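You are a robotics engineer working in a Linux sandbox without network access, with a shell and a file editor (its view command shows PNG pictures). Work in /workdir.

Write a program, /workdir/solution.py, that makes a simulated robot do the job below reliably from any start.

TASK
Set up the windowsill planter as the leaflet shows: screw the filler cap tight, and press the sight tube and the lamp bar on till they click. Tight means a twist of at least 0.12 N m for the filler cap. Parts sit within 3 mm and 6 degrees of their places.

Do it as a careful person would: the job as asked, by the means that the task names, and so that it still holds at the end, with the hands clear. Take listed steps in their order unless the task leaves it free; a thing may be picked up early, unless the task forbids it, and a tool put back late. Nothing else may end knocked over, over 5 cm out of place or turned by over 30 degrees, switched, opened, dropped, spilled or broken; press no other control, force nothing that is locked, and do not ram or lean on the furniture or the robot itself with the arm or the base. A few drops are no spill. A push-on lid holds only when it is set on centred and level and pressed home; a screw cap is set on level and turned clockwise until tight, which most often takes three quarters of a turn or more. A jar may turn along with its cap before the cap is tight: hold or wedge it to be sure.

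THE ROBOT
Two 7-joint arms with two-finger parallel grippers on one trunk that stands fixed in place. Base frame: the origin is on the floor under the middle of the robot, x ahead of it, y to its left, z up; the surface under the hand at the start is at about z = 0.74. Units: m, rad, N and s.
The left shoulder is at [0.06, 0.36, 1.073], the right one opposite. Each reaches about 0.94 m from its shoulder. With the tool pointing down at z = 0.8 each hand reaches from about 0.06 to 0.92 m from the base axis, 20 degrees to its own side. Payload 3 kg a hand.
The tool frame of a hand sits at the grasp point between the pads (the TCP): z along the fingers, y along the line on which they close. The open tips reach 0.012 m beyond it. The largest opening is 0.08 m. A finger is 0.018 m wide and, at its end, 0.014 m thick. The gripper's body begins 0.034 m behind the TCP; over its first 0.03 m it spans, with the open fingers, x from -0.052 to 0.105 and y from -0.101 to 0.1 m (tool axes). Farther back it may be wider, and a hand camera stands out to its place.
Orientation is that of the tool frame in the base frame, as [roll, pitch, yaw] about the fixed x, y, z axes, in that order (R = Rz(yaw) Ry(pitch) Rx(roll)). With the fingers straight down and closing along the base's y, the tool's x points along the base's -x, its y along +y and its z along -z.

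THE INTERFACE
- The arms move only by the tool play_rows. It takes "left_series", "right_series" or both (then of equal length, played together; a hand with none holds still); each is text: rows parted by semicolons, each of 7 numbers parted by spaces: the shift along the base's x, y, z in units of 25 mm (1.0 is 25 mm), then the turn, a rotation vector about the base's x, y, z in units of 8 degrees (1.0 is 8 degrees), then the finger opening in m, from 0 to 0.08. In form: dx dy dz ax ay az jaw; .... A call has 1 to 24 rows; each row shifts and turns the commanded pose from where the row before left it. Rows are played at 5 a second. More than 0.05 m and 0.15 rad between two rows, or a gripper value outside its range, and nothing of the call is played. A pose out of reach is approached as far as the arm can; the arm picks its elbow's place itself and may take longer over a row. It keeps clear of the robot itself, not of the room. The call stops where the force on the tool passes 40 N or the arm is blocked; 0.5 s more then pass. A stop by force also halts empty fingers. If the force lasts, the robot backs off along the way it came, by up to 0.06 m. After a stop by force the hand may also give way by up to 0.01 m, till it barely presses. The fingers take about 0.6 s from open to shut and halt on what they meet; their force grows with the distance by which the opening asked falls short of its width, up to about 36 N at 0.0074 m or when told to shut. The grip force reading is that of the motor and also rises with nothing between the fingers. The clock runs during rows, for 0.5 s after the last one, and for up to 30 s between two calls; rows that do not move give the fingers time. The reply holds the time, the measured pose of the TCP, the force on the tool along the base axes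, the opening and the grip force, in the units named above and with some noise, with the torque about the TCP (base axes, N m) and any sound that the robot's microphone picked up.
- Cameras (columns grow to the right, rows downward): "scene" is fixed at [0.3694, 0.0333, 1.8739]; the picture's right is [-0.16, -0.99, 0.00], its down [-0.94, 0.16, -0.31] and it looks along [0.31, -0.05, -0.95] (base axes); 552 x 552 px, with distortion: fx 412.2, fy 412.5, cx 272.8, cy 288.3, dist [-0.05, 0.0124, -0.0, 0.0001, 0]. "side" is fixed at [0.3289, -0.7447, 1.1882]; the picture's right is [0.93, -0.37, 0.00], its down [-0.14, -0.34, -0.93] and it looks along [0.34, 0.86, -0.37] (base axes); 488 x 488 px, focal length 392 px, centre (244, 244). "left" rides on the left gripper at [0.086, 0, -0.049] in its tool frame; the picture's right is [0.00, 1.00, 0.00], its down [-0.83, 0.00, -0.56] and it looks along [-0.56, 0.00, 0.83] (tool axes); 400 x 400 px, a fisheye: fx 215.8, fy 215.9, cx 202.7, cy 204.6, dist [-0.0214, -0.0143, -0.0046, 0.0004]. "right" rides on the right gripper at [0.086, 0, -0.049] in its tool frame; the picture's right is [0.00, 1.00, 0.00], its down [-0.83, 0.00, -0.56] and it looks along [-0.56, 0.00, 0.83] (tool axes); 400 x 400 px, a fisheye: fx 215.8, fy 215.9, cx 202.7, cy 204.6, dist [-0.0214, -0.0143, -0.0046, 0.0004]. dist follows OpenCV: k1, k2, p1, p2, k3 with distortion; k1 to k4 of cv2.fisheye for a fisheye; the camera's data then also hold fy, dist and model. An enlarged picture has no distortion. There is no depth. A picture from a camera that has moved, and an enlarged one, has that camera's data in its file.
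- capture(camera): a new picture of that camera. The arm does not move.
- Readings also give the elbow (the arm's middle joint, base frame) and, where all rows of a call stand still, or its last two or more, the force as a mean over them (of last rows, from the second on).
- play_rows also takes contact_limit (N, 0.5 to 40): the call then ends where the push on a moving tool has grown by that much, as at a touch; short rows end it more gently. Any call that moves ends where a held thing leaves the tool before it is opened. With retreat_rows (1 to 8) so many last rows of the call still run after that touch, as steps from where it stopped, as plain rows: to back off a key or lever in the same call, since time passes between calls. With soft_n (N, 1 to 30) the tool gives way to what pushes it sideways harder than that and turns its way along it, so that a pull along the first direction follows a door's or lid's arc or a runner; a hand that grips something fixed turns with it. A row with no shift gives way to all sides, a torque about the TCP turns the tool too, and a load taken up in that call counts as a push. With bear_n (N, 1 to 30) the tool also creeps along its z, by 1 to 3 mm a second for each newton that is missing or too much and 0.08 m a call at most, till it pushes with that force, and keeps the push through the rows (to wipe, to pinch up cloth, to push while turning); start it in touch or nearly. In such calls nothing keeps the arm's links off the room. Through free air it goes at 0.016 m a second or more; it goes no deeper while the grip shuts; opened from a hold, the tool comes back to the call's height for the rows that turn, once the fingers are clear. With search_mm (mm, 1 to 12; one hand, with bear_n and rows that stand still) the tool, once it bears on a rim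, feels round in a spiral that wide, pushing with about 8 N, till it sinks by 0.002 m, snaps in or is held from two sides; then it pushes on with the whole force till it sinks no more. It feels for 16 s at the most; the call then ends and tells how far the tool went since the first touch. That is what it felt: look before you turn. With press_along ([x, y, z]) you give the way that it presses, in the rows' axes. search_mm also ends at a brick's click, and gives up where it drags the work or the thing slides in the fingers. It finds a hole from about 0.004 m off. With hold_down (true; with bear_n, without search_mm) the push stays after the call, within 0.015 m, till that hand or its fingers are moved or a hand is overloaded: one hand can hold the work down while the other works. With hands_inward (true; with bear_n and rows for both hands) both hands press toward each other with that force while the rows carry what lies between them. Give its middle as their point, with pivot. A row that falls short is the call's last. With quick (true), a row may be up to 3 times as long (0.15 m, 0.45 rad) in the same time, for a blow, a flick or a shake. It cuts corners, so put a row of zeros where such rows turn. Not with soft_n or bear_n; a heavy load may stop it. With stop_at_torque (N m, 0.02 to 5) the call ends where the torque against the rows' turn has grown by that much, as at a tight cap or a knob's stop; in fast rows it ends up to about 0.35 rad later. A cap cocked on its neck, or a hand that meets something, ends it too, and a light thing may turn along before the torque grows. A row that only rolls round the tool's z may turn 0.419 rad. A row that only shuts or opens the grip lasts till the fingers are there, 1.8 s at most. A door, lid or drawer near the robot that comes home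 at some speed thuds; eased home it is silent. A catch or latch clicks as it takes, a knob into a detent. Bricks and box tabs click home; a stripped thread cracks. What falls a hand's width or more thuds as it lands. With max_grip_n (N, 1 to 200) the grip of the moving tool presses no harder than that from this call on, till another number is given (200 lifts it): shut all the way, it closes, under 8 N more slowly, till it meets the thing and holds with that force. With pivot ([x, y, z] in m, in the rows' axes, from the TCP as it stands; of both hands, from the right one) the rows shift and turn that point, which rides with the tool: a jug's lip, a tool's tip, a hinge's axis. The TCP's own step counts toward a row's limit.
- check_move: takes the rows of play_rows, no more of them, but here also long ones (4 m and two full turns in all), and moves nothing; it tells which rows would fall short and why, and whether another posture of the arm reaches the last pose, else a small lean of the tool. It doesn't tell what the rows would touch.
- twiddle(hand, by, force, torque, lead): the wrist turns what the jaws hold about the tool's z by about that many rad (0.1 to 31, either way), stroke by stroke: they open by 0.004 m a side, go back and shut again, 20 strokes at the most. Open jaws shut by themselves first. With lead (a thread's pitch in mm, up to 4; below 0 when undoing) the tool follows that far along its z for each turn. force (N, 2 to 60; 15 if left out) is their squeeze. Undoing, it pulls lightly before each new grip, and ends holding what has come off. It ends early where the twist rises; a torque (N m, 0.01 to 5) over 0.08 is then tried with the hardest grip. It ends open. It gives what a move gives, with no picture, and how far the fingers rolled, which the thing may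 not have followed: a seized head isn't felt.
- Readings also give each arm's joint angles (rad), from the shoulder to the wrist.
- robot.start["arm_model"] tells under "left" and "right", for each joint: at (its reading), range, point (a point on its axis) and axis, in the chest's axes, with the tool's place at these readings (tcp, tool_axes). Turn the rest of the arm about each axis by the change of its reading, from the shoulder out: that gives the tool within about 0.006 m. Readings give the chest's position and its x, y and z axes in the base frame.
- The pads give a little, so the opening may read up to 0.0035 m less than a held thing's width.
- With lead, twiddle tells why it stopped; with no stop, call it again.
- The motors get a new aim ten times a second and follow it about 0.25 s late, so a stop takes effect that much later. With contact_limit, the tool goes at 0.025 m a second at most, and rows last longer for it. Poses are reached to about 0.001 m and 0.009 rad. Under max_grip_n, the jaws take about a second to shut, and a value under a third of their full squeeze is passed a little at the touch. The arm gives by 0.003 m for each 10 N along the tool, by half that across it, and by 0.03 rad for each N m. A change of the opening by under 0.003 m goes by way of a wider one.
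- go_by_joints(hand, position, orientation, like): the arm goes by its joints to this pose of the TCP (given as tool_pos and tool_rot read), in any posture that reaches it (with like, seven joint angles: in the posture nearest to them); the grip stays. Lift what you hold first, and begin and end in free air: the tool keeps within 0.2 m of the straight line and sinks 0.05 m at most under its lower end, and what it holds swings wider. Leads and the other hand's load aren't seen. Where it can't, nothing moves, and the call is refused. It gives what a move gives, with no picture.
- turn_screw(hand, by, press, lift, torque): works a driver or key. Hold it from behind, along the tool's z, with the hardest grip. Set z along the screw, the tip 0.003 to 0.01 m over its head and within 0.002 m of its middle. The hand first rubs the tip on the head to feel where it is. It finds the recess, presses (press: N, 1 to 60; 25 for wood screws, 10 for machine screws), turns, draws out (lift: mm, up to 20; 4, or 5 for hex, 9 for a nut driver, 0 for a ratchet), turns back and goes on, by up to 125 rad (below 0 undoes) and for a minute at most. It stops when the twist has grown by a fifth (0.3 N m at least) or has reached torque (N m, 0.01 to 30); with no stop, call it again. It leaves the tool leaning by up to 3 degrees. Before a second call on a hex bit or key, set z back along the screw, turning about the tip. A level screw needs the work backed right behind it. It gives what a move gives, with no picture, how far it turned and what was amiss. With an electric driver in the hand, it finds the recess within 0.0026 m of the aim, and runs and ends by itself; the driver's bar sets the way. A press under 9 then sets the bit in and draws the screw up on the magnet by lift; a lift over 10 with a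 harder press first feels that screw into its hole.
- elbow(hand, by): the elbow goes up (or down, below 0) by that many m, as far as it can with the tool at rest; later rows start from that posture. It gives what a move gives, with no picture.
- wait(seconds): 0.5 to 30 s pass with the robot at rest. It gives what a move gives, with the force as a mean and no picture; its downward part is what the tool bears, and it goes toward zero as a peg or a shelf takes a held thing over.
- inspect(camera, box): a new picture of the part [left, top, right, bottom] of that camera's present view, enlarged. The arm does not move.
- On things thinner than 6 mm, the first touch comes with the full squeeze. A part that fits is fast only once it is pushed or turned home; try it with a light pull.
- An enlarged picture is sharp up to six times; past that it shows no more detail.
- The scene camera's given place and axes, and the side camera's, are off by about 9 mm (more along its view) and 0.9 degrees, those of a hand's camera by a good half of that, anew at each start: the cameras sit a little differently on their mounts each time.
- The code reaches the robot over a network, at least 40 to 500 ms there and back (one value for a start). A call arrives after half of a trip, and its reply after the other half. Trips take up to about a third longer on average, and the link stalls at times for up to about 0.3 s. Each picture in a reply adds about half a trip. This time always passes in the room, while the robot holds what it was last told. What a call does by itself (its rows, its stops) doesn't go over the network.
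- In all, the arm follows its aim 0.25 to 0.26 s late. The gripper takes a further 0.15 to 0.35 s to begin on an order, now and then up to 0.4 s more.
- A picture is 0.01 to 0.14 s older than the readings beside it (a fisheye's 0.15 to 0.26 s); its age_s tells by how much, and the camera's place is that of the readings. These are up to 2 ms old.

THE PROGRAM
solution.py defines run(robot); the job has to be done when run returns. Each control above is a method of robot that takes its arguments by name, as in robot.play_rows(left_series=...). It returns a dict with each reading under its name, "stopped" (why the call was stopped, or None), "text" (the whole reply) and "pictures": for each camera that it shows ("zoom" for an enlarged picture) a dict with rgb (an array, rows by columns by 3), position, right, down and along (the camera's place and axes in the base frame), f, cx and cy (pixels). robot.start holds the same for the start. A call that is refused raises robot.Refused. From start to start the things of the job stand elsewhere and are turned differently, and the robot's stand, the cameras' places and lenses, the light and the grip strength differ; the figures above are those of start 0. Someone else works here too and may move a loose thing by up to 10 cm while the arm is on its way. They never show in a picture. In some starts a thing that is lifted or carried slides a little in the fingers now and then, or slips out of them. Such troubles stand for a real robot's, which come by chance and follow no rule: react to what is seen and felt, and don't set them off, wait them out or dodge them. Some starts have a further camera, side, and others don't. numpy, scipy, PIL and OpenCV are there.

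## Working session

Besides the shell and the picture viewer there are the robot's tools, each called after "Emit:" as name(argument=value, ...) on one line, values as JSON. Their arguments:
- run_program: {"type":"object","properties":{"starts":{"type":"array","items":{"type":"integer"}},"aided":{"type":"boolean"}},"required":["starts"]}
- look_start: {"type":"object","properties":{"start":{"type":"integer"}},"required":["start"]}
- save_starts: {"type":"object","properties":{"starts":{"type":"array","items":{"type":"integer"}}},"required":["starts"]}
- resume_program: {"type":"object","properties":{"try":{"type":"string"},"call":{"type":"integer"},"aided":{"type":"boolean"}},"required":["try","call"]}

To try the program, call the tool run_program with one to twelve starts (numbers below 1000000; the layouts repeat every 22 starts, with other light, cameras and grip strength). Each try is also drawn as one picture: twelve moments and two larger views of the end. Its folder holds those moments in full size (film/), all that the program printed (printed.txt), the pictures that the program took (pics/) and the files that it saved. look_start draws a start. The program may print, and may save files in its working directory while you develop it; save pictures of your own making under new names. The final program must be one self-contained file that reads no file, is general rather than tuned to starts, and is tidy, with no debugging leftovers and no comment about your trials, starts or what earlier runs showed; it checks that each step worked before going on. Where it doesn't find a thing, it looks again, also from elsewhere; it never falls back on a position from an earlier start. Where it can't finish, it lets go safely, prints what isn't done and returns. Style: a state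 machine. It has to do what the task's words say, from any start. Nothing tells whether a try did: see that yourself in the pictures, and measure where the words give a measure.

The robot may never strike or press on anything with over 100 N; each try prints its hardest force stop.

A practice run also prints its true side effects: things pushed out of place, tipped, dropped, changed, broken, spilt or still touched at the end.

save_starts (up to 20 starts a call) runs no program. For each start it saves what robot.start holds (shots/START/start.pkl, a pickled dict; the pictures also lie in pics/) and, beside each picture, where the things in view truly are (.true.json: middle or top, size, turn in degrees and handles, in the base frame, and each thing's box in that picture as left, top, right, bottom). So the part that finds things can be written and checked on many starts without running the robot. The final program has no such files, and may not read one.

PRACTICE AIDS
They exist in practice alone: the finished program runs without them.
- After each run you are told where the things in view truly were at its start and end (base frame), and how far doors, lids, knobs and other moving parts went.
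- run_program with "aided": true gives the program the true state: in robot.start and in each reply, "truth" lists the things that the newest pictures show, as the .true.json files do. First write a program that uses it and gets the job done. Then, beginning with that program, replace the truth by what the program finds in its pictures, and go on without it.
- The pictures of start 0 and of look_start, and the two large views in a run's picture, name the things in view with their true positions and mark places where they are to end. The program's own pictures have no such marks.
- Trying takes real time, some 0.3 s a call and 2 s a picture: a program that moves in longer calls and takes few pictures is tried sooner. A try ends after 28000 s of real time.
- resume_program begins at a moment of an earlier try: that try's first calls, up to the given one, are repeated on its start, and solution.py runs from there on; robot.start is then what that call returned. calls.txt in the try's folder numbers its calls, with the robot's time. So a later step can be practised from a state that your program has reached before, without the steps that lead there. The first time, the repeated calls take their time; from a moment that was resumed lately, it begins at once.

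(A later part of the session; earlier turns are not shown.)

```bash
cd /workdir; cat dev/e_plan.py
```

```text
# ---------------------------------------------------------------- planning

@dataclass(frozen=True)
class Handling:
    """How a kind of part is held and seated; lengths in mm."""
    width: float            # between the pads
    tip: float              # the fingertips' height over its foot
    entry: float            # how far over its seat it may first meet something
    shown: float = 0        # the height from which it can be seen once seated
    push: float = 3         # the force that seats it, N
    click: float = 0        # the force that then makes it click, N
    at: tuple = (0, 0)      # where it is held
    peeks: tuple = ((0, 0, 40),)    # the shifts in the tank's frame, best first, that show the camera its seat
    spins: tuple = ()       # the headings, in quarter turns, at which it can be held; any if none is given


HANDLING = {
    "float": Handling(11.7, 55, 57, shown=57),
    "deck": Handling(12, 12.4, 25, push=4, at=FIN, spins=(0, 2),
                     peeks=((0, -170, 90), (0, -140, 60), (0, -200, 150), (0, -80, 20))),
    "cap": Handling(35, 4, 6),
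    "tube": Handling(30, 28, 21, push=4, click=9),
    "pot": Handling(46.7, 33.8, 33, shown=32.7),
    "seedling": Handling(30.5, 40.7, 40, shown=39),
    "dome": Handling(14.7, 54.2, 40),
    "post": Handling(15.8, 166, 50, shown=62, push=4, spins=(0, 1, 2, 3)),
    "bar": Handling(22, 2.5, 14, click=7, at=LAMP_BLOCK, spins=(1, 3), peeks=((50, 0, 10), (-50, 0, 10))),
}
LEANS = (0, 0.17, -0.25, 0.33, 0.5, -0.5, 0.7, -0.75, 0.88)
RAISING_LEANS = (1.15, -0.8, 1.3, -0.65, 1.0, -0.95, 1.45, 1.57)
SHIFTING_LEANS = (1.57, -1.57, 1.25, -1.25, -0.95)
JAW_PLAYS = (14, 7)
LIFT, HOVER, CARRY_HEIGHT = 0.048, 0.012, TABLE + 0.09
GOOD_PLAN, POOR_PLAN = 2.0, 1.5


def grasp_of(kind, spin, lean, lower):
    """The tool's frame in that of the part that it holds, so many mm lower than usual.

    The tips of leaning fingers stop short of the part's far side.
    """
    how, along, across = HANDLING[kind], np.cos(lean), abs(np.sin(lean))
    short = max(12.3 * across - max(9 * along, 3.5) + 2 * (abs(lean) < 1), 0)
    if abs(lean) > 0.6 and kind in ("float", "post"):
        short = max(short, 12.3 * across + 9 * along - how.width / 2 + 1.5)
    height = 46 if kind == "tube" and lean > 1 else how.tip + 12.3 * along + 9 * across - lower
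    point = vec(*how.at, height) + about_z(spin)[:, 0] * short * np.sign(lean)
    return Frame(point / 1000, tool_axes(spin, lean))


def grips_of(part, goal):
    """The grips that may serve to take a part to a goal, as (cost, lean, lower)."""
    if not part.lying:
        return [(abs(lean), lean, 0) for lean in LEANS]
    if goal.tilt < 1:
        return [(0.5 * abs(lean), lean, 0) for lean in RAISING_LEANS]
    lowers = (80, 40, 120, 155) if part.kind == "post" else (0,)
    return [(1.6 - abs(lean) + 0.1 * rank, lean, lower) for rank, lower in enumerate(lowers) for lean in SHIFTING_LEANS]


def spins_of(kind, frame):
    if HANDLING[kind].spins:
        return np.pi / 2 * vec(*HANDLING[kind].spins)
    if frame.tilt < 0.15:
        return np.radians(np.arange(0, 360, 10))
    rolls = vec(0, 0.15, -0.15, 0.3, -0.3, 0.45, -0.45)
    return np.arctan2(frame.R[2, 1], frame.R[2, 0]) + np.concatenate([rolls, rolls + np.pi])


def gap_between(points, solids, frame):
    local = frame.into(points)
    return min(solid.distance(local).min(initial=1.0) for solid in solids)


class Space:
    """The things on the table as a cloud of points that the arms keep clear of."""

    def __init__(self, things):
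        self.points = np.vstack([np.zeros((0, 3))] + [thing.skin for thing in things])

    def around(self, point, radius, floor=0.0):
        points = self.points[self.points[:, 2] > floor]
        return points[np.linalg.norm(points - point, axis=1) < radius]

    def arm_gap(self, pose, elbow, wrist):
        """The clearance of all but the fingers."""
        back = pose.frame @ BACKWARD
        body = HAND_BODY + [HAND_CAMERA]
        gaps = [gap_between(self.around(back.out((0, 0, 0.07)), 0.16), body, back), lowest(body, back) - TABLE - 0.008]
        joints = back.out((0, 0, 0.13)), back.out((0, 0, WRIST_BACK + 0.02)), wrist, elbow
        high = self.points[self.points[:, 2] > min(joint[2] for joint in joints) - 0.09]
        for start, end, radius in zip(joints, joints[1:], (0.047, 0.056, 0.06)):
            share = np.clip((high - start) @ (end - start) / norm(end - start) ** 2, 0, 1)
            gaps.append(np.linalg.norm(high - start - share[:, None] * (end - start), axis=1).min(initial=1.0) - radius)
        return min(gaps)

    def finger_gap(self, pose, opening, downward=False):
        """The fingers' clearance; on the way down, what stays under their tips does not count."""
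        back, fingers = pose.frame @ BACKWARD, finger_blocks(round(opening))
        return gap_between(self.around(pose.p, 0.1, downward * lowest(fingers, back)), fingers, back)

    def free(self, arm, poses, margin, opening, load=None):
        """Whether the arm reaches all these poses and clears everything by a margin, with its load."""
        room, elbows, wrists = arm.posture(poses)
        if room.min() < 0.002:
            return False
        for pose, elbow, wrist in zip(poses, elbows, wrists):
            if min(self.finger_gap(pose, opening), self.arm_gap(pose, elbow, wrist)) < margin:
                return False
            if load and gap_between(self.around(pose.p, 0.24), BULK[load.kind], pose.frame @ load.frame) < margin:
                return False
        return True

    def route(self, arm, start, goal, opening, load=None):
        """Poses to go through: up, across as low as is safe, and down. None if there is no free way."""
        hanging = [pose.p[2] - lowest(BULK[load.kind], pose.frame @ load.frame) if load else 0.04
                   for pose in (start, start.toward(goal, 0.5), goal)]
        floor = max(start.p[2], goal.p[2], CARRY_HEIGHT + max(hanging))
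        for margin, rise, back in itertools.product((0.018, 0.006), np.arange(0, 0.3, 0.025), (0, 0.05, 0.12)):
            first, last = (pose.level(floor + rise).moved(back * unit((arm.shoulder - pose.p) * (1, 1, 0)))
                           for pose in (start, goal))
            ends = start.steps_to(first, 0.02, 1) + last.steps_to(goal, 0.02, 1)[:-1]
            if (self.free(arm, [first] + first.steps_to(last, 0.03, 0.25), margin, opening, load)
                    and (self.free(arm, ends, 0.003, opening, load) if back else arm.posture(ends)[0].min() > 0)):
                return [first, last, goal]
        return None

    def vantage(self, arm, point, heading, lean, distance, margin=0.03):
        """A pose whose camera looks at a point, drawn back and up as far as need be; None if there is none."""
        axes = tool_axes(heading, lean)
        ideal = Pose(Frame(point - axes @ (CAMERA_AT + distance * CAMERA_ALONG), axes), heading)
        inward = unit((arm.shoulder - ideal.p) * (1, 1, 0))
        for back, rise in sorted(itertools.product(np.arange(0, 0.25, 0.03), np.arange(0, 0.16, 0.03)), key=sum):
            pose = ideal.moved(back * inward + rise * UP)
            if arm.posture([pose])[0][0] > 0.015 and self.free(arm, [pose], margin, 80):
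                return pose
        return None

    def holds(self, arm, kind, frame, grip, opening, lift):
        """The ways to hold a part that stands in a frame, as (worth, spin, pose)."""
        options = [(spin, pose) for spin in spins_of(kind, frame)
                   for pose in arm.windings(frame @ grasp_of(kind, spin, *grip))]
        poses = [pose for _, pose in options]
        room, elbows, wrists = arm.posture(poses)
        room = np.minimum(room, arm.posture([pose.raised(lift) for pose in poses])[0])
        own, floor, found = Space([Thing(kind, frame)]), lowest(BULK[kind], frame) - 0.002, []
        for index in np.flatnonzero(room > 0.004):
            spin, pose = options[index]
            gap = self.finger_gap(pose, opening, downward=True)
            if lowest(finger_blocks(round(opening)), pose.frame @ BACKWARD) < floor:
                continue
            for space in (self, own):
                if gap > 0.002:
                    gap = min(gap, space.arm_gap(pose, elbows[index], wrists[index]) + 0.004 * (space is own) - 0.002)
            if gap > 0.002:
                worth = min(gap / 0.012, 1) + 20 * min(room[index], 0.03) - 0.03 * abs(pose.heading - arm.bearing(pose.p))
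                failures = sum(norm((pose.p - tried.p)[:2]) < 0.02 and abs(pose.heading - tried.heading) < 0.6
                               for tried in arm.mishaps)
                found.append((worth - 0.4 * failures, spin, pose))
        return found


@dataclass
class Plan:
    """One hand takes a part at the pick pose and lets go of it at the place pose."""
    worth: float
    arm: Arm
    part: Thing
    pick: Pose
    place: Pose
    opening: float
    purpose: str = "seat"

    def __post_init__(self):
        self.load = Thing(self.part.kind, self.pick.frame.inverse() @ self.part.frame)
        self.goal = self.place.frame @ self.load.frame

    @property
    def hover(self):
        return self.place.raised(HANDLING[self.part.kind].entry / 1000 + HOVER)


def plan_move(arms, part, goal, others):
    """The best plan to bring a part to a goal frame among other things, or None."""
    space, how, best = Space(others), HANDLING[part.kind], None
    for play, (cost, *grip), (rank, arm) in itertools.product(JAW_PLAYS, grips_of(part, goal), enumerate(arms)):
        cost, opening = cost + 0.15 * rank + 0.13 * (JAW_PLAYS[0] - play), how.width + play
        if best and best.worth > 3.1 - cost:
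            continue
        picks = space.holds(arm, part.kind, part.frame, grip, opening, LIFT)
        places = space.holds(arm, part.kind, goal, grip, opening, how.entry / 1000 + HOVER) if picks else []
        plans = [Plan(first + second - cost - 0.01 * abs(place.heading - pick.heading), arm, part, pick, place, opening)
                 for (first, spin, pick), (second, other_spin, place) in itertools.product(picks, places)
                 if spin == other_spin or part.kind not in ("deck", "bar")]
        for plan in sorted(plans, key=lambda plan: -plan.worth)[:2]:
            if (not best or plan.worth > best.worth) and space.route(
                    arm, plan.pick.raised(LIFT), plan.hover, how.width, plan.load):
                best = plan
    return best


def free_spots(part, others, overhead, tilt=0.0):
    """Frames on bare table at which a part could wait, the roomiest and handiest first."""
    points = Space([thing for thing in others if "tray" not in thing.kind]).points
    rims = Space([thing for thing in others if "tray" in thing.kind]).points
    yaws = (0, -np.pi / 2, np.pi / 2, np.pi) if tilt or part.kind in ("deck", "bar") else (0,)
    spots = []
    for x, y, yaw in itertools.product(np.arange(0.36, 0.7, 0.05), np.arange(-0.5, 0.65, 0.05), yaws):
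        frame = resting(part.kind, about_z(yaw) @ turn((0, tilt, 0)), vec(x, y, 0)) if tilt else upright(x, y, TABLE, yaw)
        if overhead.bare(frame.out(SKIN[part.kind])) and gap_between(rims, BULK[part.kind], frame) > 0.03:
            room = gap_between(points[::3] * (1, 1, 0) + TABLE * UP, BULK[part.kind], frame)
            if room > 0.04:
                spots.append((min(room, 0.14) - 0.1 * norm(frame.p - part.frame.p), frame))
    return [frame for _, frame in sorted(spots, key=lambda spot: -spot[0])]


def plan_relay(arms, part, goal, others, overhead):
    """A plan to set a part down where a better plan can take it on to its goal."""
    spots = free_spots(part, others, overhead)
    spots = sorted(spots[:max(len(spots) // 2, 8)], key=lambda spot: norm(spot.p - goal.p) + norm(spot.p - part.frame.p))
    for spot in spots[:8]:
        first = plan_move(arms, part, spot, others)
        if not first and not HANDLING[part.kind].spins and not part.lying:
            return None
        second = first and plan_move(arms, Thing(part.kind, spot), goal, others)
        if second and second.worth > GOOD_PLAN:
            return replace(first, purpose="aside")
    return None


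def plan_shift(arms, part, others, overhead):
    """A plan to lay a fallen part where there is room to raise it."""
    for spot in free_spots(part, others, overhead, LYING[part.kind])[:16]:
        first = plan_move(arms, part, spot, others)
        second = first and plan_move(arms, Thing(part.kind, spot), upright(*spot.p[:2], TABLE), others)
        if second and second.worth > GOOD_PLAN:
            return replace(first, purpose="aside")
    return None


def plan_clearing(arms, part, goal, others, loose, overhead):
    """A plan to move aside a loose neighbour that keeps the hand from a part or from its goal."""
    def nearness(thing):
        return min(np.linalg.norm(thing.skin - frame.p - 0.12 * UP, axis=1).min() for frame in (part.frame, goal))

    for blocker in sorted((thing for thing in loose if thing is not part), key=nearness)[:3]:
        rest = [thing for thing in others if thing is not blocker]
        if plan_move(arms, part, goal, rest) or plan_relay(arms, part, goal, rest, overhead):
            for spot in free_spots(blocker, rest + [part], overhead)[:8]:
                after = rest + [Thing(blocker.kind, spot)]
                plan = plan_move(arms, blocker, spot, rest + [part])
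                if plan and (plan_move(arms, part, goal, after) or plan_relay(arms, part, goal, after, overhead)):
                    return replace(plan, purpose="aside")
    return None


def plan_drag(arms, part, goal, things, planter):
    """A plan to slide the planter, by its deck, a little way from a part that stands too close to it."""
    deck = next(thing for thing in planter if thing.kind == "deck")
    rest = [thing for thing in things if thing not in planter + [part]]
    for way in (0.018, 0.03):
        shift = -way * np.sign(deck.frame.into(part.frame.p)[1]) * deck.frame.R[:, 1]
        after = [Thing(thing.kind, thing.frame.moved(shift)) for thing in planter]
        if plan_move(arms, part, goal.moved(shift), rest + after):
            plan = plan_move(arms, deck, deck.frame.moved(shift), [thing for thing in things if thing is not deck])
            return plan and replace(plan, purpose="drag")
    return None


def plan_step(arms, parts, goal, things, loose, overhead):
    """The next move toward getting one of some like parts to a goal: direct if that is easy, else by a detour."""
    def others(part):
        return [thing for thing in things if thing is not part]

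    best = None
    for part in parts:
        plan = plan_move(arms, part, goal, others(part))
        if plan and (not best or plan.worth > best.worth):
            best = plan
        if best and best.worth > GOOD_PLAN:
            return best
    for part in parts:
        plans = [plan_relay(arms, part, goal, others(part), overhead)]
        if part.lying and part.kind in LYING and not (plans[0] and plans[0].worth > GOOD_PLAN):
            plans.append(plan_shift(arms, part, others(part), overhead))
        for plan in plans:
            if plan and (not best or plan.worth > best.worth + 0.3):
                best = plan
    if not best or best.worth < POOR_PLAN:
        for part in parts:
            plan = plan_clearing(arms, part, goal, others(part), loose, overhead)
            if plan:
                return plan
    return best
```

```bash
cd /workdir; sed -n 1,340p dev/f_job.py
```

```text
# ---------------------------------------------------------------- what stands where

DECK_HEIGHT = 0.055
DECKED = SHAPES["tank"] + [solid.altered(lift=DECK_HEIGHT) for solid in SHAPES["deck"]]
SEEN = 0.6


def fit_mount(views, frame):
    """Finds how a hand camera sits on its mount from its views of the empty tank. Gives that and the tank's frame."""
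    inside = views[0].project(frame.out(SKIN["tank"] * (0.7, 0.5, 1)))
    white = np.median(sample(views[0].smooth, inside[None])[0], axis=0)
    hues, mount = [view.without(white) for view in views], np.zeros(6)
    ways = freedoms(frame, x=0.02, y=0.02, yaw=0.05)
    for slack in (0.03, 0.006, 0.003):
        fits = [(view, *locate([view], [TUB], frame, freedoms(frame, None, 0.01, 0.01, 0.01, 0.02, 0.02, 0.05),
                               freedoms(frame, x=slack, y=slack, z=slack / 2, yaw=2 * slack))) for view in hues]
        fits = [(view, first) for view, first, support in fits if support > SEEN + 0.1]
        if len(fits) < 4:
            raise Trouble("the pictures of the tank do not agree")
        clear, firsts = zip(*fits)
        frame, _ = refine(clear, [TUB], frame, ways, firsts, mount)
        for view in views + hues:
            view.camera = view.given.nudged(mount)

    def socket_seen(guess):
        return sum(match(view.behind([Thing("tub", guess)]), [POST_SOCKET], guess, freedoms(guess, x=0.001, y=0.001))[1]
                   for view in views)

    frame, _ = refine(views + hues, SHAPES["tank"], max(frame, frame @ HALF_TURN, key=socket_seen), ways, None, mount)
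    return mount, frame


class Bench:
    """The things on the table: the tank, the parts mounted on it, the loose parts and the rest."""

    def __init__(self):
        self.tank, self.mounted, self.loose, self.fixed, self.refuted = None, [], [], [], []
        self.overhead = self.first_overhead = self.changed = None
        self.drift = np.zeros(3)

    @property
    def planter(self):
        return [self.tank] + self.mounted if self.tank else []

    @property
    def things(self):
        return self.fixed + self.loose + self.planter

    def others(self, thing):
        return [other for other in self.things if other is not thing]

    def on_tank(self, kind):
        return next((part for part in self.mounted if part.kind == kind), None)

    def survey(self, robot, wanted):
        """Finds everything afresh with the scene camera."""
        def view_of(picture):
            return View({**picture, "position": picture["position"] + self.drift})

        views = [view_of(robot.capture(camera="scene")["pictures"]["scene"])]
        for x, y in itertools.product((0.47, 0.87), (-0.36, 0.08, 0.52)):
            box = views[0].box(patch_of_table(x, y, 0.22), 0)
            views.append(view_of(robot.inspect(camera="scene", box=box)["pictures"]["zoom"]))
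        self.overhead = Overhead(views, wood_colour(views[1:4]), (0.24, -0.62), (1.15, 0.78))
        self.changed = self.first_overhead and self.overhead.change_since(self.first_overhead)
        self.find_tank(self.overhead, anywhere=not self.mounted)
        found = recognise(self.overhead, wanted + Counter(SCENERY), self.planter, self.refuted, self.loose, self.changed)
        self.loose = [thing for thing in found if thing.kind in PARTS]
        self.fixed = [thing for thing in found if thing.kind in SCENERY]
        back = max((thing.frame.p[0] + 0.19 for thing in found if thing.kind == "leaflet"), default=1.02)
        self.fixed.append(Thing("wall", upright(back, 0, TABLE, -np.pi / 2)))

    def correct(self, shift):
        """Takes it that the scene camera has seen everything off by a shift, and keeps its picture to compare."""
        self.drift, self.first_overhead = self.drift + shift, self.overhead
        self.overhead.camera = self.overhead.camera.moved(shift)
        for thing in self.loose + self.fixed:
            thing.frame = thing.frame.moved(shift)

    def move_tank(self, frame):
        for part in self.mounted:
            part.frame = frame @ self.tank.frame.inverse() @ part.frame
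        self.tank.frame = frame

    def find_tank(self, overhead, anywhere):
        """Finds the planter. One that is known stays where it was, unless it is plainly seen close by."""
        kind, height = ("deck", DECK_HEIGHT) if self.on_tank("deck") else ("tank", 0)
        found = overhead.search(kind, [rest.raised(height) for rest in standing(kind)],
                                lambda spot: anywhere or self.tank.near(spot, 0.06))
        if found and found[0][0] > (0.7 if anywhere else 1.0):
            frame = found[0][1]
            self.tank = self.tank or Thing("tank", frame)
            before = self.tank.frame.yaw
            self.move_tank(upright(*frame.p[:2], TABLE, before + wrap(frame.yaw - before, np.pi)))
        elif anywhere:
            raise Trouble("the tank is not to be seen")

    def measure_tank(self, views, slack, pivot=None, swivel=0.0):
        """Fits the planter near where it was, if the views show enough of it; it may have swivelled about a pivot."""
        solids = DECKED if self.on_tank("deck") else SHAPES["tank"]
        views = [view.behind(part for part in self.mounted + self.loose if part is not self.on_tank("deck"))
                 for view in views]
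        frame = self.tank.frame
        if len(outline(views[0], solids, frame)[0]) < 25:
            return
        frame, support = locate(views, solids, frame, freedoms(frame, x=0.01, y=0.01, z=0.0015, yaw=0.05),
                                freedoms(frame, pivot, x=slack, y=slack, yaw=4 * slack + swivel))
        if support < SEEN - 0.15:
            raise Trouble("the tank is not where it was")
        self.move_tank(upright(*frame.p[:2], TABLE, frame.yaw))

    def screened(self, view, thing):
        """A view of a thing, of which its neighbours may hide a part."""
        return view.behind(other for other in self.loose + self.planter
                           if other is not thing and other.near(thing.frame.p, 0.12))

    def measure(self, views, thing, slack):
        """Fits a thing near where it is thought to be. Gives its frame and the fit's support."""
        frame, pivot, tipping = thing.frame, thing.pivot, 0.05 * (thing.frame.tilt > 0.03)
        swivel = 0.12 * bool(HANDLING[thing.kind].spins or tipping)
        return locate([self.screened(view, thing) for view in views], SHAPES[thing.kind], frame,
                      freedoms(frame, pivot, 0.01, 0.01, 0.002, tipping * (not thing.lying), tipping, swivel),
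                      freedoms(frame, pivot, x=slack, y=slack, yaw=swivel))

    def refute(self, thing):
        self.refuted.append(thing)
        self.loose = [part for part in self.loose if part is not thing]

    def examine(self, view, part):
        """Finds how a part rests that may have fallen, or that it is not there."""
        screened, pivot, fits = self.screened(view, part), part.pivot, []
        matches = [match(screened, SHAPES[part.kind], rest, freedoms(rest, pivot, x=0.018, y=0.018, yaw=0.12))
                   for rest in rests_near(part)]
        first_seen = part.frame
        for part.frame, _ in sorted(matches, key=lambda entry: -entry[1])[:8]:
            for _ in range(3):
                part.frame, support = self.measure([view], part, 0.003)
            fits.append((support - 0.03 * (part.frame.tilt > 0.03), part.frame))
        support, part.frame = max(fits, key=lambda fit: fit[0])
        part.doubtful = False
        if support < SEEN + 0.1:
            part.frame = first_seen
            self.refute(part)

    def confirm(self, views, part, slack):
        """Measures a part that has to be there."""
        frame, support = self.measure(views, part, slack)
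        if support < SEEN:
            self.refute(part)
            raise Trouble(f"the {part.kind} is not where it was")
        part.frame = frame

    def refresh(self, view, part):
        """Corrects the places of a part and of those neighbours that a view shows in full."""
        for thing in self.loose:
            if (thing is not part and norm(thing.frame.p - part.frame.p) < 0.2
                    and self.screened(view, thing).visible(thing.skin).mean() > 0.9):
                frame, support = self.measure([view], thing, 0.015)
                if support > SEEN + 0.1:
                    thing.frame = frame
        self.confirm([view], part, 0.02)


# ---------------------------------------------------------------- the job

def seat_at(spot, height):
    return Frame(vec(*spot, height) / 1000)


# The leaflet's order: each part with its seat in the tank's frame.
STEPS = [Thing("float", seat_at(WELL, 5)), Thing("deck", seat_at((0, 0), 55)),
         Thing("cap", seat_at(NECK, 72.7)), Thing("tube", seat_at(WELL, 65)),
         *[Thing(kind, seat_at(HOLES[hole], height))
           for kind, height in (("pot", 33), ("seedling", 36), ("dome", 65)) for hole in (1, 0, 2)],
         Thing("post", seat_at(SOCKET, 5)), Thing("bar", seat_at((0, 28.8), 195))]
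CAP_HOME, CAP_PITCH, CAP_TORQUE, CAP_STROKE = seat_at(NECK, 65), 0.0025, 0.19, 2.6

# Looks at the tank for calibration: its point in the picture's middle, heading, lean and distance.
SIGHTS = [((0, 0), 0, 0, 0.35), ((0, 0.13), 0.3, 0, 0.3), ((0, 0.05), 1.5, 0, 0.2), ((-0.12, 0), 0, -0.2, 0.36),
          ((0, -0.1), -0.3, 0, 0.22), ((0, -0.05), -1.5, 0, 0.33), ((0, 0), -2.9, 0.1, 0.27)]
# The middles of the squares in which the hand cameras search the table.
TOUR = [(0.5, 0.55), (0.8, 0.55), (0.8, 0.25), (0.5, 0.25), (0.5, -0.05), (0.8, -0.05), (0.8, -0.35), (0.5, -0.35)]
# Sideways offsets, in mm, at which a part that does not go in is tried again.
RETRIES = [(0, 0), (0, 0), (1.3, 0), (-1.3, 0), (0, 1.3), (0, -1.3), (1.7, 1.7), (-1.7, -1.7), (1.7, -1.7), (-1.7, 1.7)]
DEPTH_TOLERANCE = 0.0035
MOST_SETBACKS, MOST_STATES = 7, 400


class Job:
    """The state machine. Each state is a method that gives the next one."""

    def __init__(self, robot):
        self.robot, self.bench = robot, Bench()
        self.arms = [Arm(robot, name) for name in HANDS]
        self.steps = list(STEPS)
        self.plan = self.held = self.seat = self.target = self.sight = None
        self.attempt = self.setbacks = 0
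        self.searched = self.dragged = self.cap_tight = False
        self.troubles = (Trouble, robot.Refused, ValueError, IndexError, cv2.error)

    def run(self):
        state = self.survey
        for _ in range(MOST_STATES):
            try:
                state = state()
            except self.troubles as trouble:
                self.note(trouble)
                state = self.recover
            if state is None or self.setbacks > MOST_SETBACKS:
                break
        self.finish()

    # ------------------------------------------------------------ helpers

    def note(self, setback):
        print("Setback:", setback)
        self.setbacks += 1

    @property
    def arm(self):
        """The arm at work."""
        return self.arms[0]

    @property
    def how(self):
        return HANDLING[self.plan.part.kind]

    @property
    def carried(self):
        """The held part in the base frame."""
        return Thing(self.held.kind, self.arm.pose.frame @ self.held.frame)

    @property
    def needed(self):
        return Counter(step.kind for step in self.steps)

    @property
    def missing(self):
        return self.needed - Counter(part.kind for part in self.bench.loose)

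    def holding_at(self, frame):
        """The pose that brings the held part to a frame."""
        return Pose.of(frame @ self.held.frame.inverse(), self.plan.place.heading)

    def hovering_over(self, frame):
        return self.holding_at(frame).raised(self.how.entry / 1000 + HOVER)

    def use(self, arm):
        if arm is not self.arm:
            self.park(self.arm)
            self.arms.reverse()

    def use_nearer(self, point):
        self.use(min(self.arms, key=lambda arm: norm(arm.shoulder - point)))

    def way_to(self, arm, goal):
        opening = self.how.width if self.held else 1000 * arm.jaw
        return Space(self.bench.things).route(arm, arm.aim, goal, opening, self.held)

    def park(self, arm):
        if norm(arm.aim.p - arm.home.p) > 0.02:
            arm.move(*self.way_to(arm, arm.home) or (arm.aim.level(arm.home.p[2]), arm.home))

    def travel(self, goal):
        way = self.way_to(self.arm, goal)
        if not way:
            raise Trouble("there is no free way for the hand")
        self.arm.move(way[0], way[0], way[1], way[1], goal, speed=0.14 if self.held else 0.2, rest=2)
        self.feel_held()

    def feel_grip(self, kind):
        """Makes sure that the fingers have shut on the right width."""
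        if abs(1000 * self.arm.width - HANDLING[kind].width + 1) > 3:
            raise Trouble(f"the {kind} is not between the pads")

    def feel_held(self):
        if self.held and self.arm.width < 0.005:
            raise Trouble(f"the {self.held.kind} has left the fingers")

    def go_to_see(self, thing, heading):
        """Takes the hand camera to where it sees a thing well, at about that heading if it can."""
        arm, space, points = self.arm, Space(self.bench.things), thing.skin
        middle, distance, options = points.mean(0), 0.17 + 0.4 * np.ptp(SKIN[thing.kind], axis=0).max(), []
        bearing = arm.bearing(middle)
        for way, lean in itertools.product((heading, bearing, bearing + 1.5, bearing - 1.5), (0.1, 0.45)):
            pose = space.vantage(arm, middle, way, lean, distance)
            if pose:
                share = self.bench.screened(arm.imagine(pose), thing).visible(points).mean()
                options.append((share - 0.03 * len(options), pose))
                if share > 0.7:
                    break
        if not options:
            self.bench.refute(thing)
            raise Trouble(f"there is no place to see the {thing.kind} from")
        self.travel(max(options, key=lambda option: option[0])[1])

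    # ------------------------------------------------------------ finding things

    def survey(self):
        """Takes the arms out of the scene camera's way and finds everything."""
        for arm in self.arms:
            self.park(arm)
        self.bench.survey(self.robot, self.needed)
        self.searched = False
        return self.calibrate

    def calibrate(self):
        """Finds how a hand's camera sits on its mount, from several pictures of the tank."""
        waiting = [arm for arm in self.arms if arm.wood is None]
        if not waiting:
            return self.scout
        self.use(waiting[0])
        arm, bench, views = self.arm, self.bench, []
        before = bench.tank.frame.p
        for (ahead, aside), heading, lean, distance in SIGHTS:
            point = bench.tank.frame.p + (ahead, arm.side * aside, 0.03)
            pose = Space(bench.things).vantage(arm, point, arm.bearing(point) + arm.side * heading, lean, distance)
            if pose:
                self.travel(pose)
                views.append(arm.look())
                if len(views) == 1:
                    bench.find_tank(Overhead(views, wood_colour(views), before - 0.27, before + 0.27), anywhere=False)
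        arm.mount, bench.tank.frame = fit_mount(views, bench.tank.frame)
        arm.wood = wood_colour(views)
        if len(waiting) == 2:
            bench.correct(bench.tank.frame.p - before)
        return self.calibrate

    def search(self):
        """Goes over the table with the hand cameras for parts that the scene camera has not found."""
        bench = self.bench
        for x, y in TOUR:
            if not self.missing:
                break
            middle = vec(x, y, TABLE)
            self.use_nearer(middle)
            arm = self.arm
            pose = Space(bench.things).vantage(arm, middle, arm.bearing(middle), -0.1, 0.38)
```

```bash
cd /workdir; sed -n 341,671p dev/f_job.py
```

```text
            if not pose:
                continue
            self.travel(pose)
            views = [arm.look()] + [arm.look(patch_of_table(x + ahead, y + aside, 0.1))
                                    for ahead, aside in itertools.product((-0.09, 0.09), repeat=2)]
            overhead = Overhead(views, arm.wood, middle - 0.21, middle + 0.21)
            for part in recognise(overhead, self.missing, bench.things, changed=bench.changed):
                part.frame, support = bench.measure([arm.look(part.skin)], part, 0.008)
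                if support > SEEN + 0.15:
                    bench.loose.append(part)
        self.searched = True
        return self.scout

    def scout(self):
        """Looks closely at the lamp post, which is tall enough to be in an arm's way, and at what may have fallen."""
        bench = self.bench
        for part in sorted(bench.loose, key=lambda part: part.kind != "post"):
            if part.doubtful or part.kind == "post":
                self.use_nearer(part.frame.p)
                self.go_to_see(part, self.arm.bearing(part.frame.p))
                (bench.examine if part.doubtful else bench.refresh)(self.arm.look(), part)
        return self.search if self.missing and not self.searched else self.choose

    def search_seat(self):
        """Looks whether a part that is nowhere else has dropped into its seat."""
        part = Thing(self.steps[0].kind, self.bench.tank.frame @ self.steps[0].frame)
        self.go_to_see(part, self.arm.bearing(part.frame.p))
        if HANDLING[part.kind].click or not self.see_seated(part, SEEN + 0.2):
            raise Trouble(f"no {part.kind} is to be seen")
        self.bench.mounted.append(part)
        self.steps.pop(0)
        return self.choose

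    def choose(self):
        """Plans the next move for the leaflet's next step."""
        bench = self.bench
        if bench.on_tank("cap") and not self.cap_tight:
            return self.tighten
        if not self.steps:
            return None
        step = self.steps[0]
        parts = [part for part in bench.loose if part.kind == step.kind]
        if not parts:
            return self.search_seat
        goal = bench.tank.frame @ step.frame
        self.plan = plan_step(self.arms, parts, goal, bench.things, bench.loose, bench.overhead)
        if not self.plan and bench.on_tank("deck") and not self.dragged:
            self.plan = plan_drag(self.arms, parts[0], goal, bench.things, bench.planter)
        if not self.plan:
            raise Trouble(f"no hand can get at the {step.kind}")
        self.use(self.plan.arm)
        return self.approach

    def approach(self):
        """Looks at the part from near by, and plans again with what is seen."""
        plan, part = self.plan, self.plan.part
        self.arm.jaw = (self.how.width + JAW_PLAYS[0]) / 1000
        self.go_to_see(part, plan.pick.heading)
        self.sight = self.arm.look()
        self.bench.refresh(self.sight, part)
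        fresh = plan_move([self.arm], part, plan.goal, self.bench.others(part))
        if not fresh:
            self.note(f"there is less room round the {part.kind} than there seemed to be")
            return self.choose
        self.plan = replace(fresh, purpose=plan.purpose)
        return self.pick

    # ------------------------------------------------------------ moving a part

    def pick(self):
        """Measures the part from right over it, grips it and lifts it."""
        plan, part, arm = self.plan, self.plan.part, self.arm
        arm.jaw = plan.opening / 1000
        self.travel(plan.pick.raised(LIFT))
        close = arm.look(part.skin)
        self.bench.confirm([close], part, 0.005)
        part.frame, _ = self.bench.measure([close, self.sight], part, 0.002)
        plan.pick = Pose.of(part.frame @ plan.load.frame.inverse(), plan.pick.heading)
        arm.settle(plan.pick.raised(LIFT - 0.004))
        arm.move(plan.pick.raised(0.004), speed=0.025, contact_limit=5)
        arm.settle(plan.pick)
        arm.set_jaw(0)
        self.feel_grip(part.kind)
        if plan.purpose == "drag":
            return self.drag
        self.bench.loose.remove(part)
        self.held = Thing(part.kind, arm.pose.frame.inverse() @ part.frame)
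        arm.move(arm.aim.raised(LIFT), speed=0.06)
        self.feel_held()
        self.seat, self.attempt = self.bench.tank.frame.inverse() @ plan.goal, 0
        return self.align if plan.purpose == "seat" else self.set_aside

    def peek(self, hover):
        """A pose near the hover pose from which the camera sees past the held part."""
        space = Space(self.bench.things)
        poses = [hover.moved(self.bench.tank.frame.R @ offset / 1000) for offset in self.how.peeks]
        return next((pose for pose in poses if space.free(self.arm, [pose], 0.012, self.how.width, self.held)), hover)

    def see_held(self, view):
        """Measures how the part sits in the fingers, between which it may have slid or swung."""
        tool, fits = self.arm.pose.frame, []
        solids = LAMP_BAR if self.held.kind == "bar" else SHAPES[self.held.kind]
        for slide, swing in itertools.product((0, 0.013, 0.026), (0, -0.11, 0.11, -0.22, 0.22)):
            guess = (tool @ Frame(np.zeros(3), turn((0, swing, 0))) @ self.held.frame).raised(-slide)
            frame, support = locate([view], solids, guess, freedoms(guess, tool, 0.002, 0.0005, 0.002, 0.02, 0.04, 0.01),
                                    freedoms(guess, tool, x=0.005, z=0.007, pitch=0.06))
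            fits.append((support - 0.6 * abs(swing) - 1.5 * slide, frame))
            if support > 0.93:
                break
        support, frame = max(fits, key=lambda fit: fit[0])
        if support < SEEN:
            raise Trouble(f"the {self.held.kind} is not seen in the fingers")
        self.held.frame = tool.inverse() @ frame

    def see_seat(self, views, slack):
        """Measures what the held part goes on: the post for the bar, else the planter. Gives the seat's frame."""
        bench = self.bench
        if self.held.kind != "bar":
            bench.measure_tank(views, slack)
            return bench.tank.frame @ self.seat
        post = bench.on_tank("post")
        frame, support = locate([bench.screened(views[0], post)], SHAPES["post"], post.frame,
                                freedoms(post.frame, None, 0.003, 0.003, 0, 0.015, 0.015),
                                freedoms(post.frame, x=0.008, y=0.008))
        if support < SEEN:
            raise Trouble("the post is not seen in its socket")
        return frame @ post.frame.inverse() @ bench.tank.frame @ self.seat

    def align(self):
        """Measures the held part and its seat, from over that."""
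        arm = self.arm
        self.travel(self.peek(self.hovering_over(self.bench.tank.frame @ self.seat)))
        wide = arm.look().behind([self.carried])
        target = self.see_seat([wide], 0.015)
        self.travel(self.hovering_over(target))
        close = arm.look(np.vstack([self.carried.skin, Thing(self.held.kind, target).skin]))
        self.see_held(close)
        self.target = self.see_seat([wide, close.behind([self.carried])], 0.002)
        return self.lower

    def sink(self, target):
        """Lowers the held part till it meets something; gives how far it stays over the target."""
        arm, goal = self.arm, self.holding_at(target)
        arm.settle(goal.raised(self.how.entry / 1000 + 0.003), self.held.frame.p, 0.0008)
        for _ in range(4):
            before = arm.pose.p[2]
            arm.go(arm.aim.level(goal.p[2] - 0.003), speed=0.012, contact_limit=self.how.push)
            short = self.carried.frame.p[2] - target.p[2]
            if short < DEPTH_TOLERANCE / 2 or before - arm.pose.p[2] < 0.0007:
                break
        self.feel_held()
        return short

    def lower(self):
        """Seats the part, and presses it till it clicks if it is one that does."""
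        arm = self.arm
        arm.heard = ""
        short = self.sink(self.target.moved(vec(*RETRIES[self.attempt], 0) / 1000))
        if self.how.click and short < 2 * DEPTH_TOLERANCE:
            arm.bear(self.how.click)
        seated = "snap" in arm.heard if self.how.click else short < DEPTH_TOLERANCE
        if seated:
            return self.release
        self.attempt += 1
        arm.move(arm.aim.level(self.hovering_over(self.target).p[2]), speed=0.04)
        if self.attempt == len(RETRIES):
            raise Trouble(f"the {self.held.kind} does not go in")
        return self.align

    def let_go(self):
        if self.arm.force[2] > 3:
            self.arm.bear(1.5)
        self.arm.set_jaw(self.plan.opening / 1000)
        self.held = None
        self.arm.move(self.arm.aim.raised(LIFT), speed=0.06, rest=2)

    def set_aside(self):
        """Stands the held part on the table for later."""
        plan = self.plan
        self.travel(self.hovering_over(plan.goal))
        self.see_held(self.arm.look(self.carried.skin))
        if self.sink(plan.goal) > 2 * DEPTH_TOLERANCE:
            raise Trouble(f"something lies where the {plan.part.kind} was to wait")
        self.bench.loose.append(Thing(plan.part.kind, plan.goal))
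        self.let_go()
        return self.choose

    def drag(self):
        """Slides the planter by the deck's fin."""
        arm, bench = self.arm, self.bench
        shift = (self.plan.goal.p - self.plan.part.frame.p) * (1, 1, 0)
        self.dragged = True
        arm.move(arm.aim.moved(shift), speed=0.015, rest=1, contact_limit=10)
        bench.move_tank(bench.tank.frame.moved(shift))
        self.let_go()
        bench.measure_tank([arm.look()], 0.01)
        return self.choose

    def release(self):
        self.bench.mounted.append(Thing(self.steps.pop(0).kind, self.target))
        self.let_go()
        return self.check

    def see_seated(self, part, least=0.3):
        """Whether the hand camera shows a mounted part at its seat."""
        shown, target = HANDLING[part.kind].shown / 1000, part.frame
        solids = [solid.altered(shown) for solid in SHAPES[part.kind] if solid.high > shown]
        points = np.vstack([solid.points for solid in solids])
        frame, support = locate([self.arm.look(target.out(points))], solids, target,
                                freedoms(target, None, 0.002, 0.002, 0.002, 0.02, 0.02, 0.01),
                                freedoms(target, x=0.004, y=0.004))
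        sway = 0.015 * (target.p[2] - TABLE)
        return support > least and norm((frame.out(points) - target.out(points)).mean(0)) < 0.0035 + sway

    def see_planter(self, pivot=None, swivel=0.0):
        bench = self.bench
        self.go_to_see(bench.on_tank("deck") or bench.tank, self.arm.bearing(bench.tank.frame.p))
        bench.measure_tank([self.arm.look()], 0.01, pivot, swivel)

    def check(self):
        """Looks whether the part stayed in its seat; measures the planter now if the next part would hide it."""
        part = self.bench.mounted[-1]
        seated = self.how.click or self.see_seated(part)
        if not seated or any(step.kind in ("deck", "bar") for step in self.steps[:1]):
            self.see_planter()
        if not (seated or self.see_seated(part)):
            self.bench.mounted.pop()
            self.steps.insert(0, Thing(part.kind, self.seat))
            raise Trouble(f"the {part.kind} is not seen in its seat")
        self.setbacks = 0
        return self.survey if self.missing else self.choose

    # ------------------------------------------------------------ the cap

    def cap_grip(self, heading):
        return Pose.at((self.bench.tank.frame @ CAP_HOME).p + 0.0183 * UP, heading)

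    def stroke_of(self, arm):
        """The longest run of headings, clockwise, through which an arm can turn the cap."""
        space = Space(self.bench.others(self.bench.on_tank("cap")))
        headings = arm.bearing(self.cap_grip(0).p) + np.arange(3.6, -3.7, -0.1)
        runs = itertools.groupby(headings, lambda heading: space.free(arm, [self.cap_grip(heading)], 0.004, 44))
        return max((list(run) for free, run in runs if free), key=len, default=[])[1:-1]

    def snug(self):
        """Turns the cap on by small steps under a firm push; whether the twist rose to that of a tight one."""
        arm, twists = self.arm, []
        arm.bear(16)
        for _ in range(30):
            arm.move(Pose.at(arm.aim.p, arm.aim.heading - 0.012))
            twists.append(arm.moment[2])
            if sum(twists[-4:]) > 4 * CAP_TORQUE:
                return True
            if len(twists) > 7 and np.mean(twists[-4:]) < CAP_TORQUE / 4:
                break
        return False

    def turn_cap(self, first, last):
        """One stroke, pressing down so that the tank does not turn along; whether the cap got tight."""
        arm = self.arm
        arm.move(self.cap_grip(first))
        arm.settle(self.cap_grip(first), tolerance=0.001)
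        arm.set_jaw(0)
        self.feel_grip("cap")
        arm.bear(8)
        end = Pose.at(arm.aim.p - CAP_PITCH * (first - last) / (2 * np.pi) * UP, last)
        tight = not arm.go(end, swing=0.55, stop_at_torque=0.11) and self.snug()
        arm.bear(1.5)
        arm.set_jaw(0.046)
        return tight

    def tighten(self):
        """Screws the cap down, stroke by stroke."""
        bench = self.bench
        stroke, arm = max(((self.stroke_of(arm), arm) for arm in self.arms), key=lambda option: len(option[0]))
        if len(stroke) < 5:
            raise Trouble("there is no room to turn the cap")
        self.use(arm)
        middle, half = (stroke[0] + stroke[-1]) / 2, min(stroke[0] - stroke[-1], CAP_STROKE) / 2
        arm.jaw = 0.046
        self.travel(self.cap_grip(middle + half).raised(LIFT))
        bench.measure_tank([arm.look()], 0.015)
        arm.settle(self.cap_grip(middle + half).raised(0.04))
        arm.move(self.cap_grip(middle + half), speed=0.025, contact_limit=5)
        tight = any(self.turn_cap(middle + half, middle - half) for _ in range(int(15 / half)))
        arm.move(arm.aim.raised(LIFT), speed=0.06, rest=2)
        cap = bench.on_tank("cap")
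        cap.frame = bench.tank.frame @ CAP_HOME
        self.cap_tight = tight and self.see_seated(cap)
        self.see_planter(cap.frame, 0.3)
        if not self.cap_tight:
            raise Trouble("the cap is not tight")
        return self.choose

    # ------------------------------------------------------------ when things go wrong

    def put_back(self):
        """Stands a held part where it came from, opens the fingers and draws them up."""
        arm = self.arm
        if self.held and arm.width > 0.005:
            back = Pose.of(self.plan.part.frame @ self.held.frame.inverse(), self.plan.pick.heading)
            high = max(arm.aim.p[2], back.p[2] + 0.22)
            way = self.way_to(arm, back.raised(LIFT)) or (arm.aim.level(high), back.level(high), back.raised(LIFT))
            arm.go(*way, speed=0.1, rest=2)
            arm.go(arm.aim.level(back.p[2] - 0.004), speed=0.02, contact_limit=3)
        self.held = None
        if arm.jaw == 0:
            arm.set_jaw(arm.width + JAW_PLAYS[1] / 1000)
        if arm.aim.p[2] < arm.home.p[2] - LIFT:
            arm.go(arm.aim.raised(LIFT), speed=0.06)

    def recover(self):
        """Frees the hand, so as to look at everything anew and try another way."""
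        self.arm.mishaps.append(self.arm.aim)
        self.put_back()
        return self.survey

    def finish(self):
        """Lets go, takes the hands clear and tells how far the job got."""
        with contextlib.suppress(*self.troubles):
            if self.arm.jaw == 0:
                self.put_back()
        for arm in self.arms:
            with contextlib.suppress(*self.troubles):
                self.park(arm)
        left = [f"seat the {step.kind}" for step in self.steps] + ["tighten the cap"] * (not self.cap_tight)
        print("Not done: " + ", ".join(left) if left else "The planter is set up.")


def run(robot):
    Job(robot).run()
```

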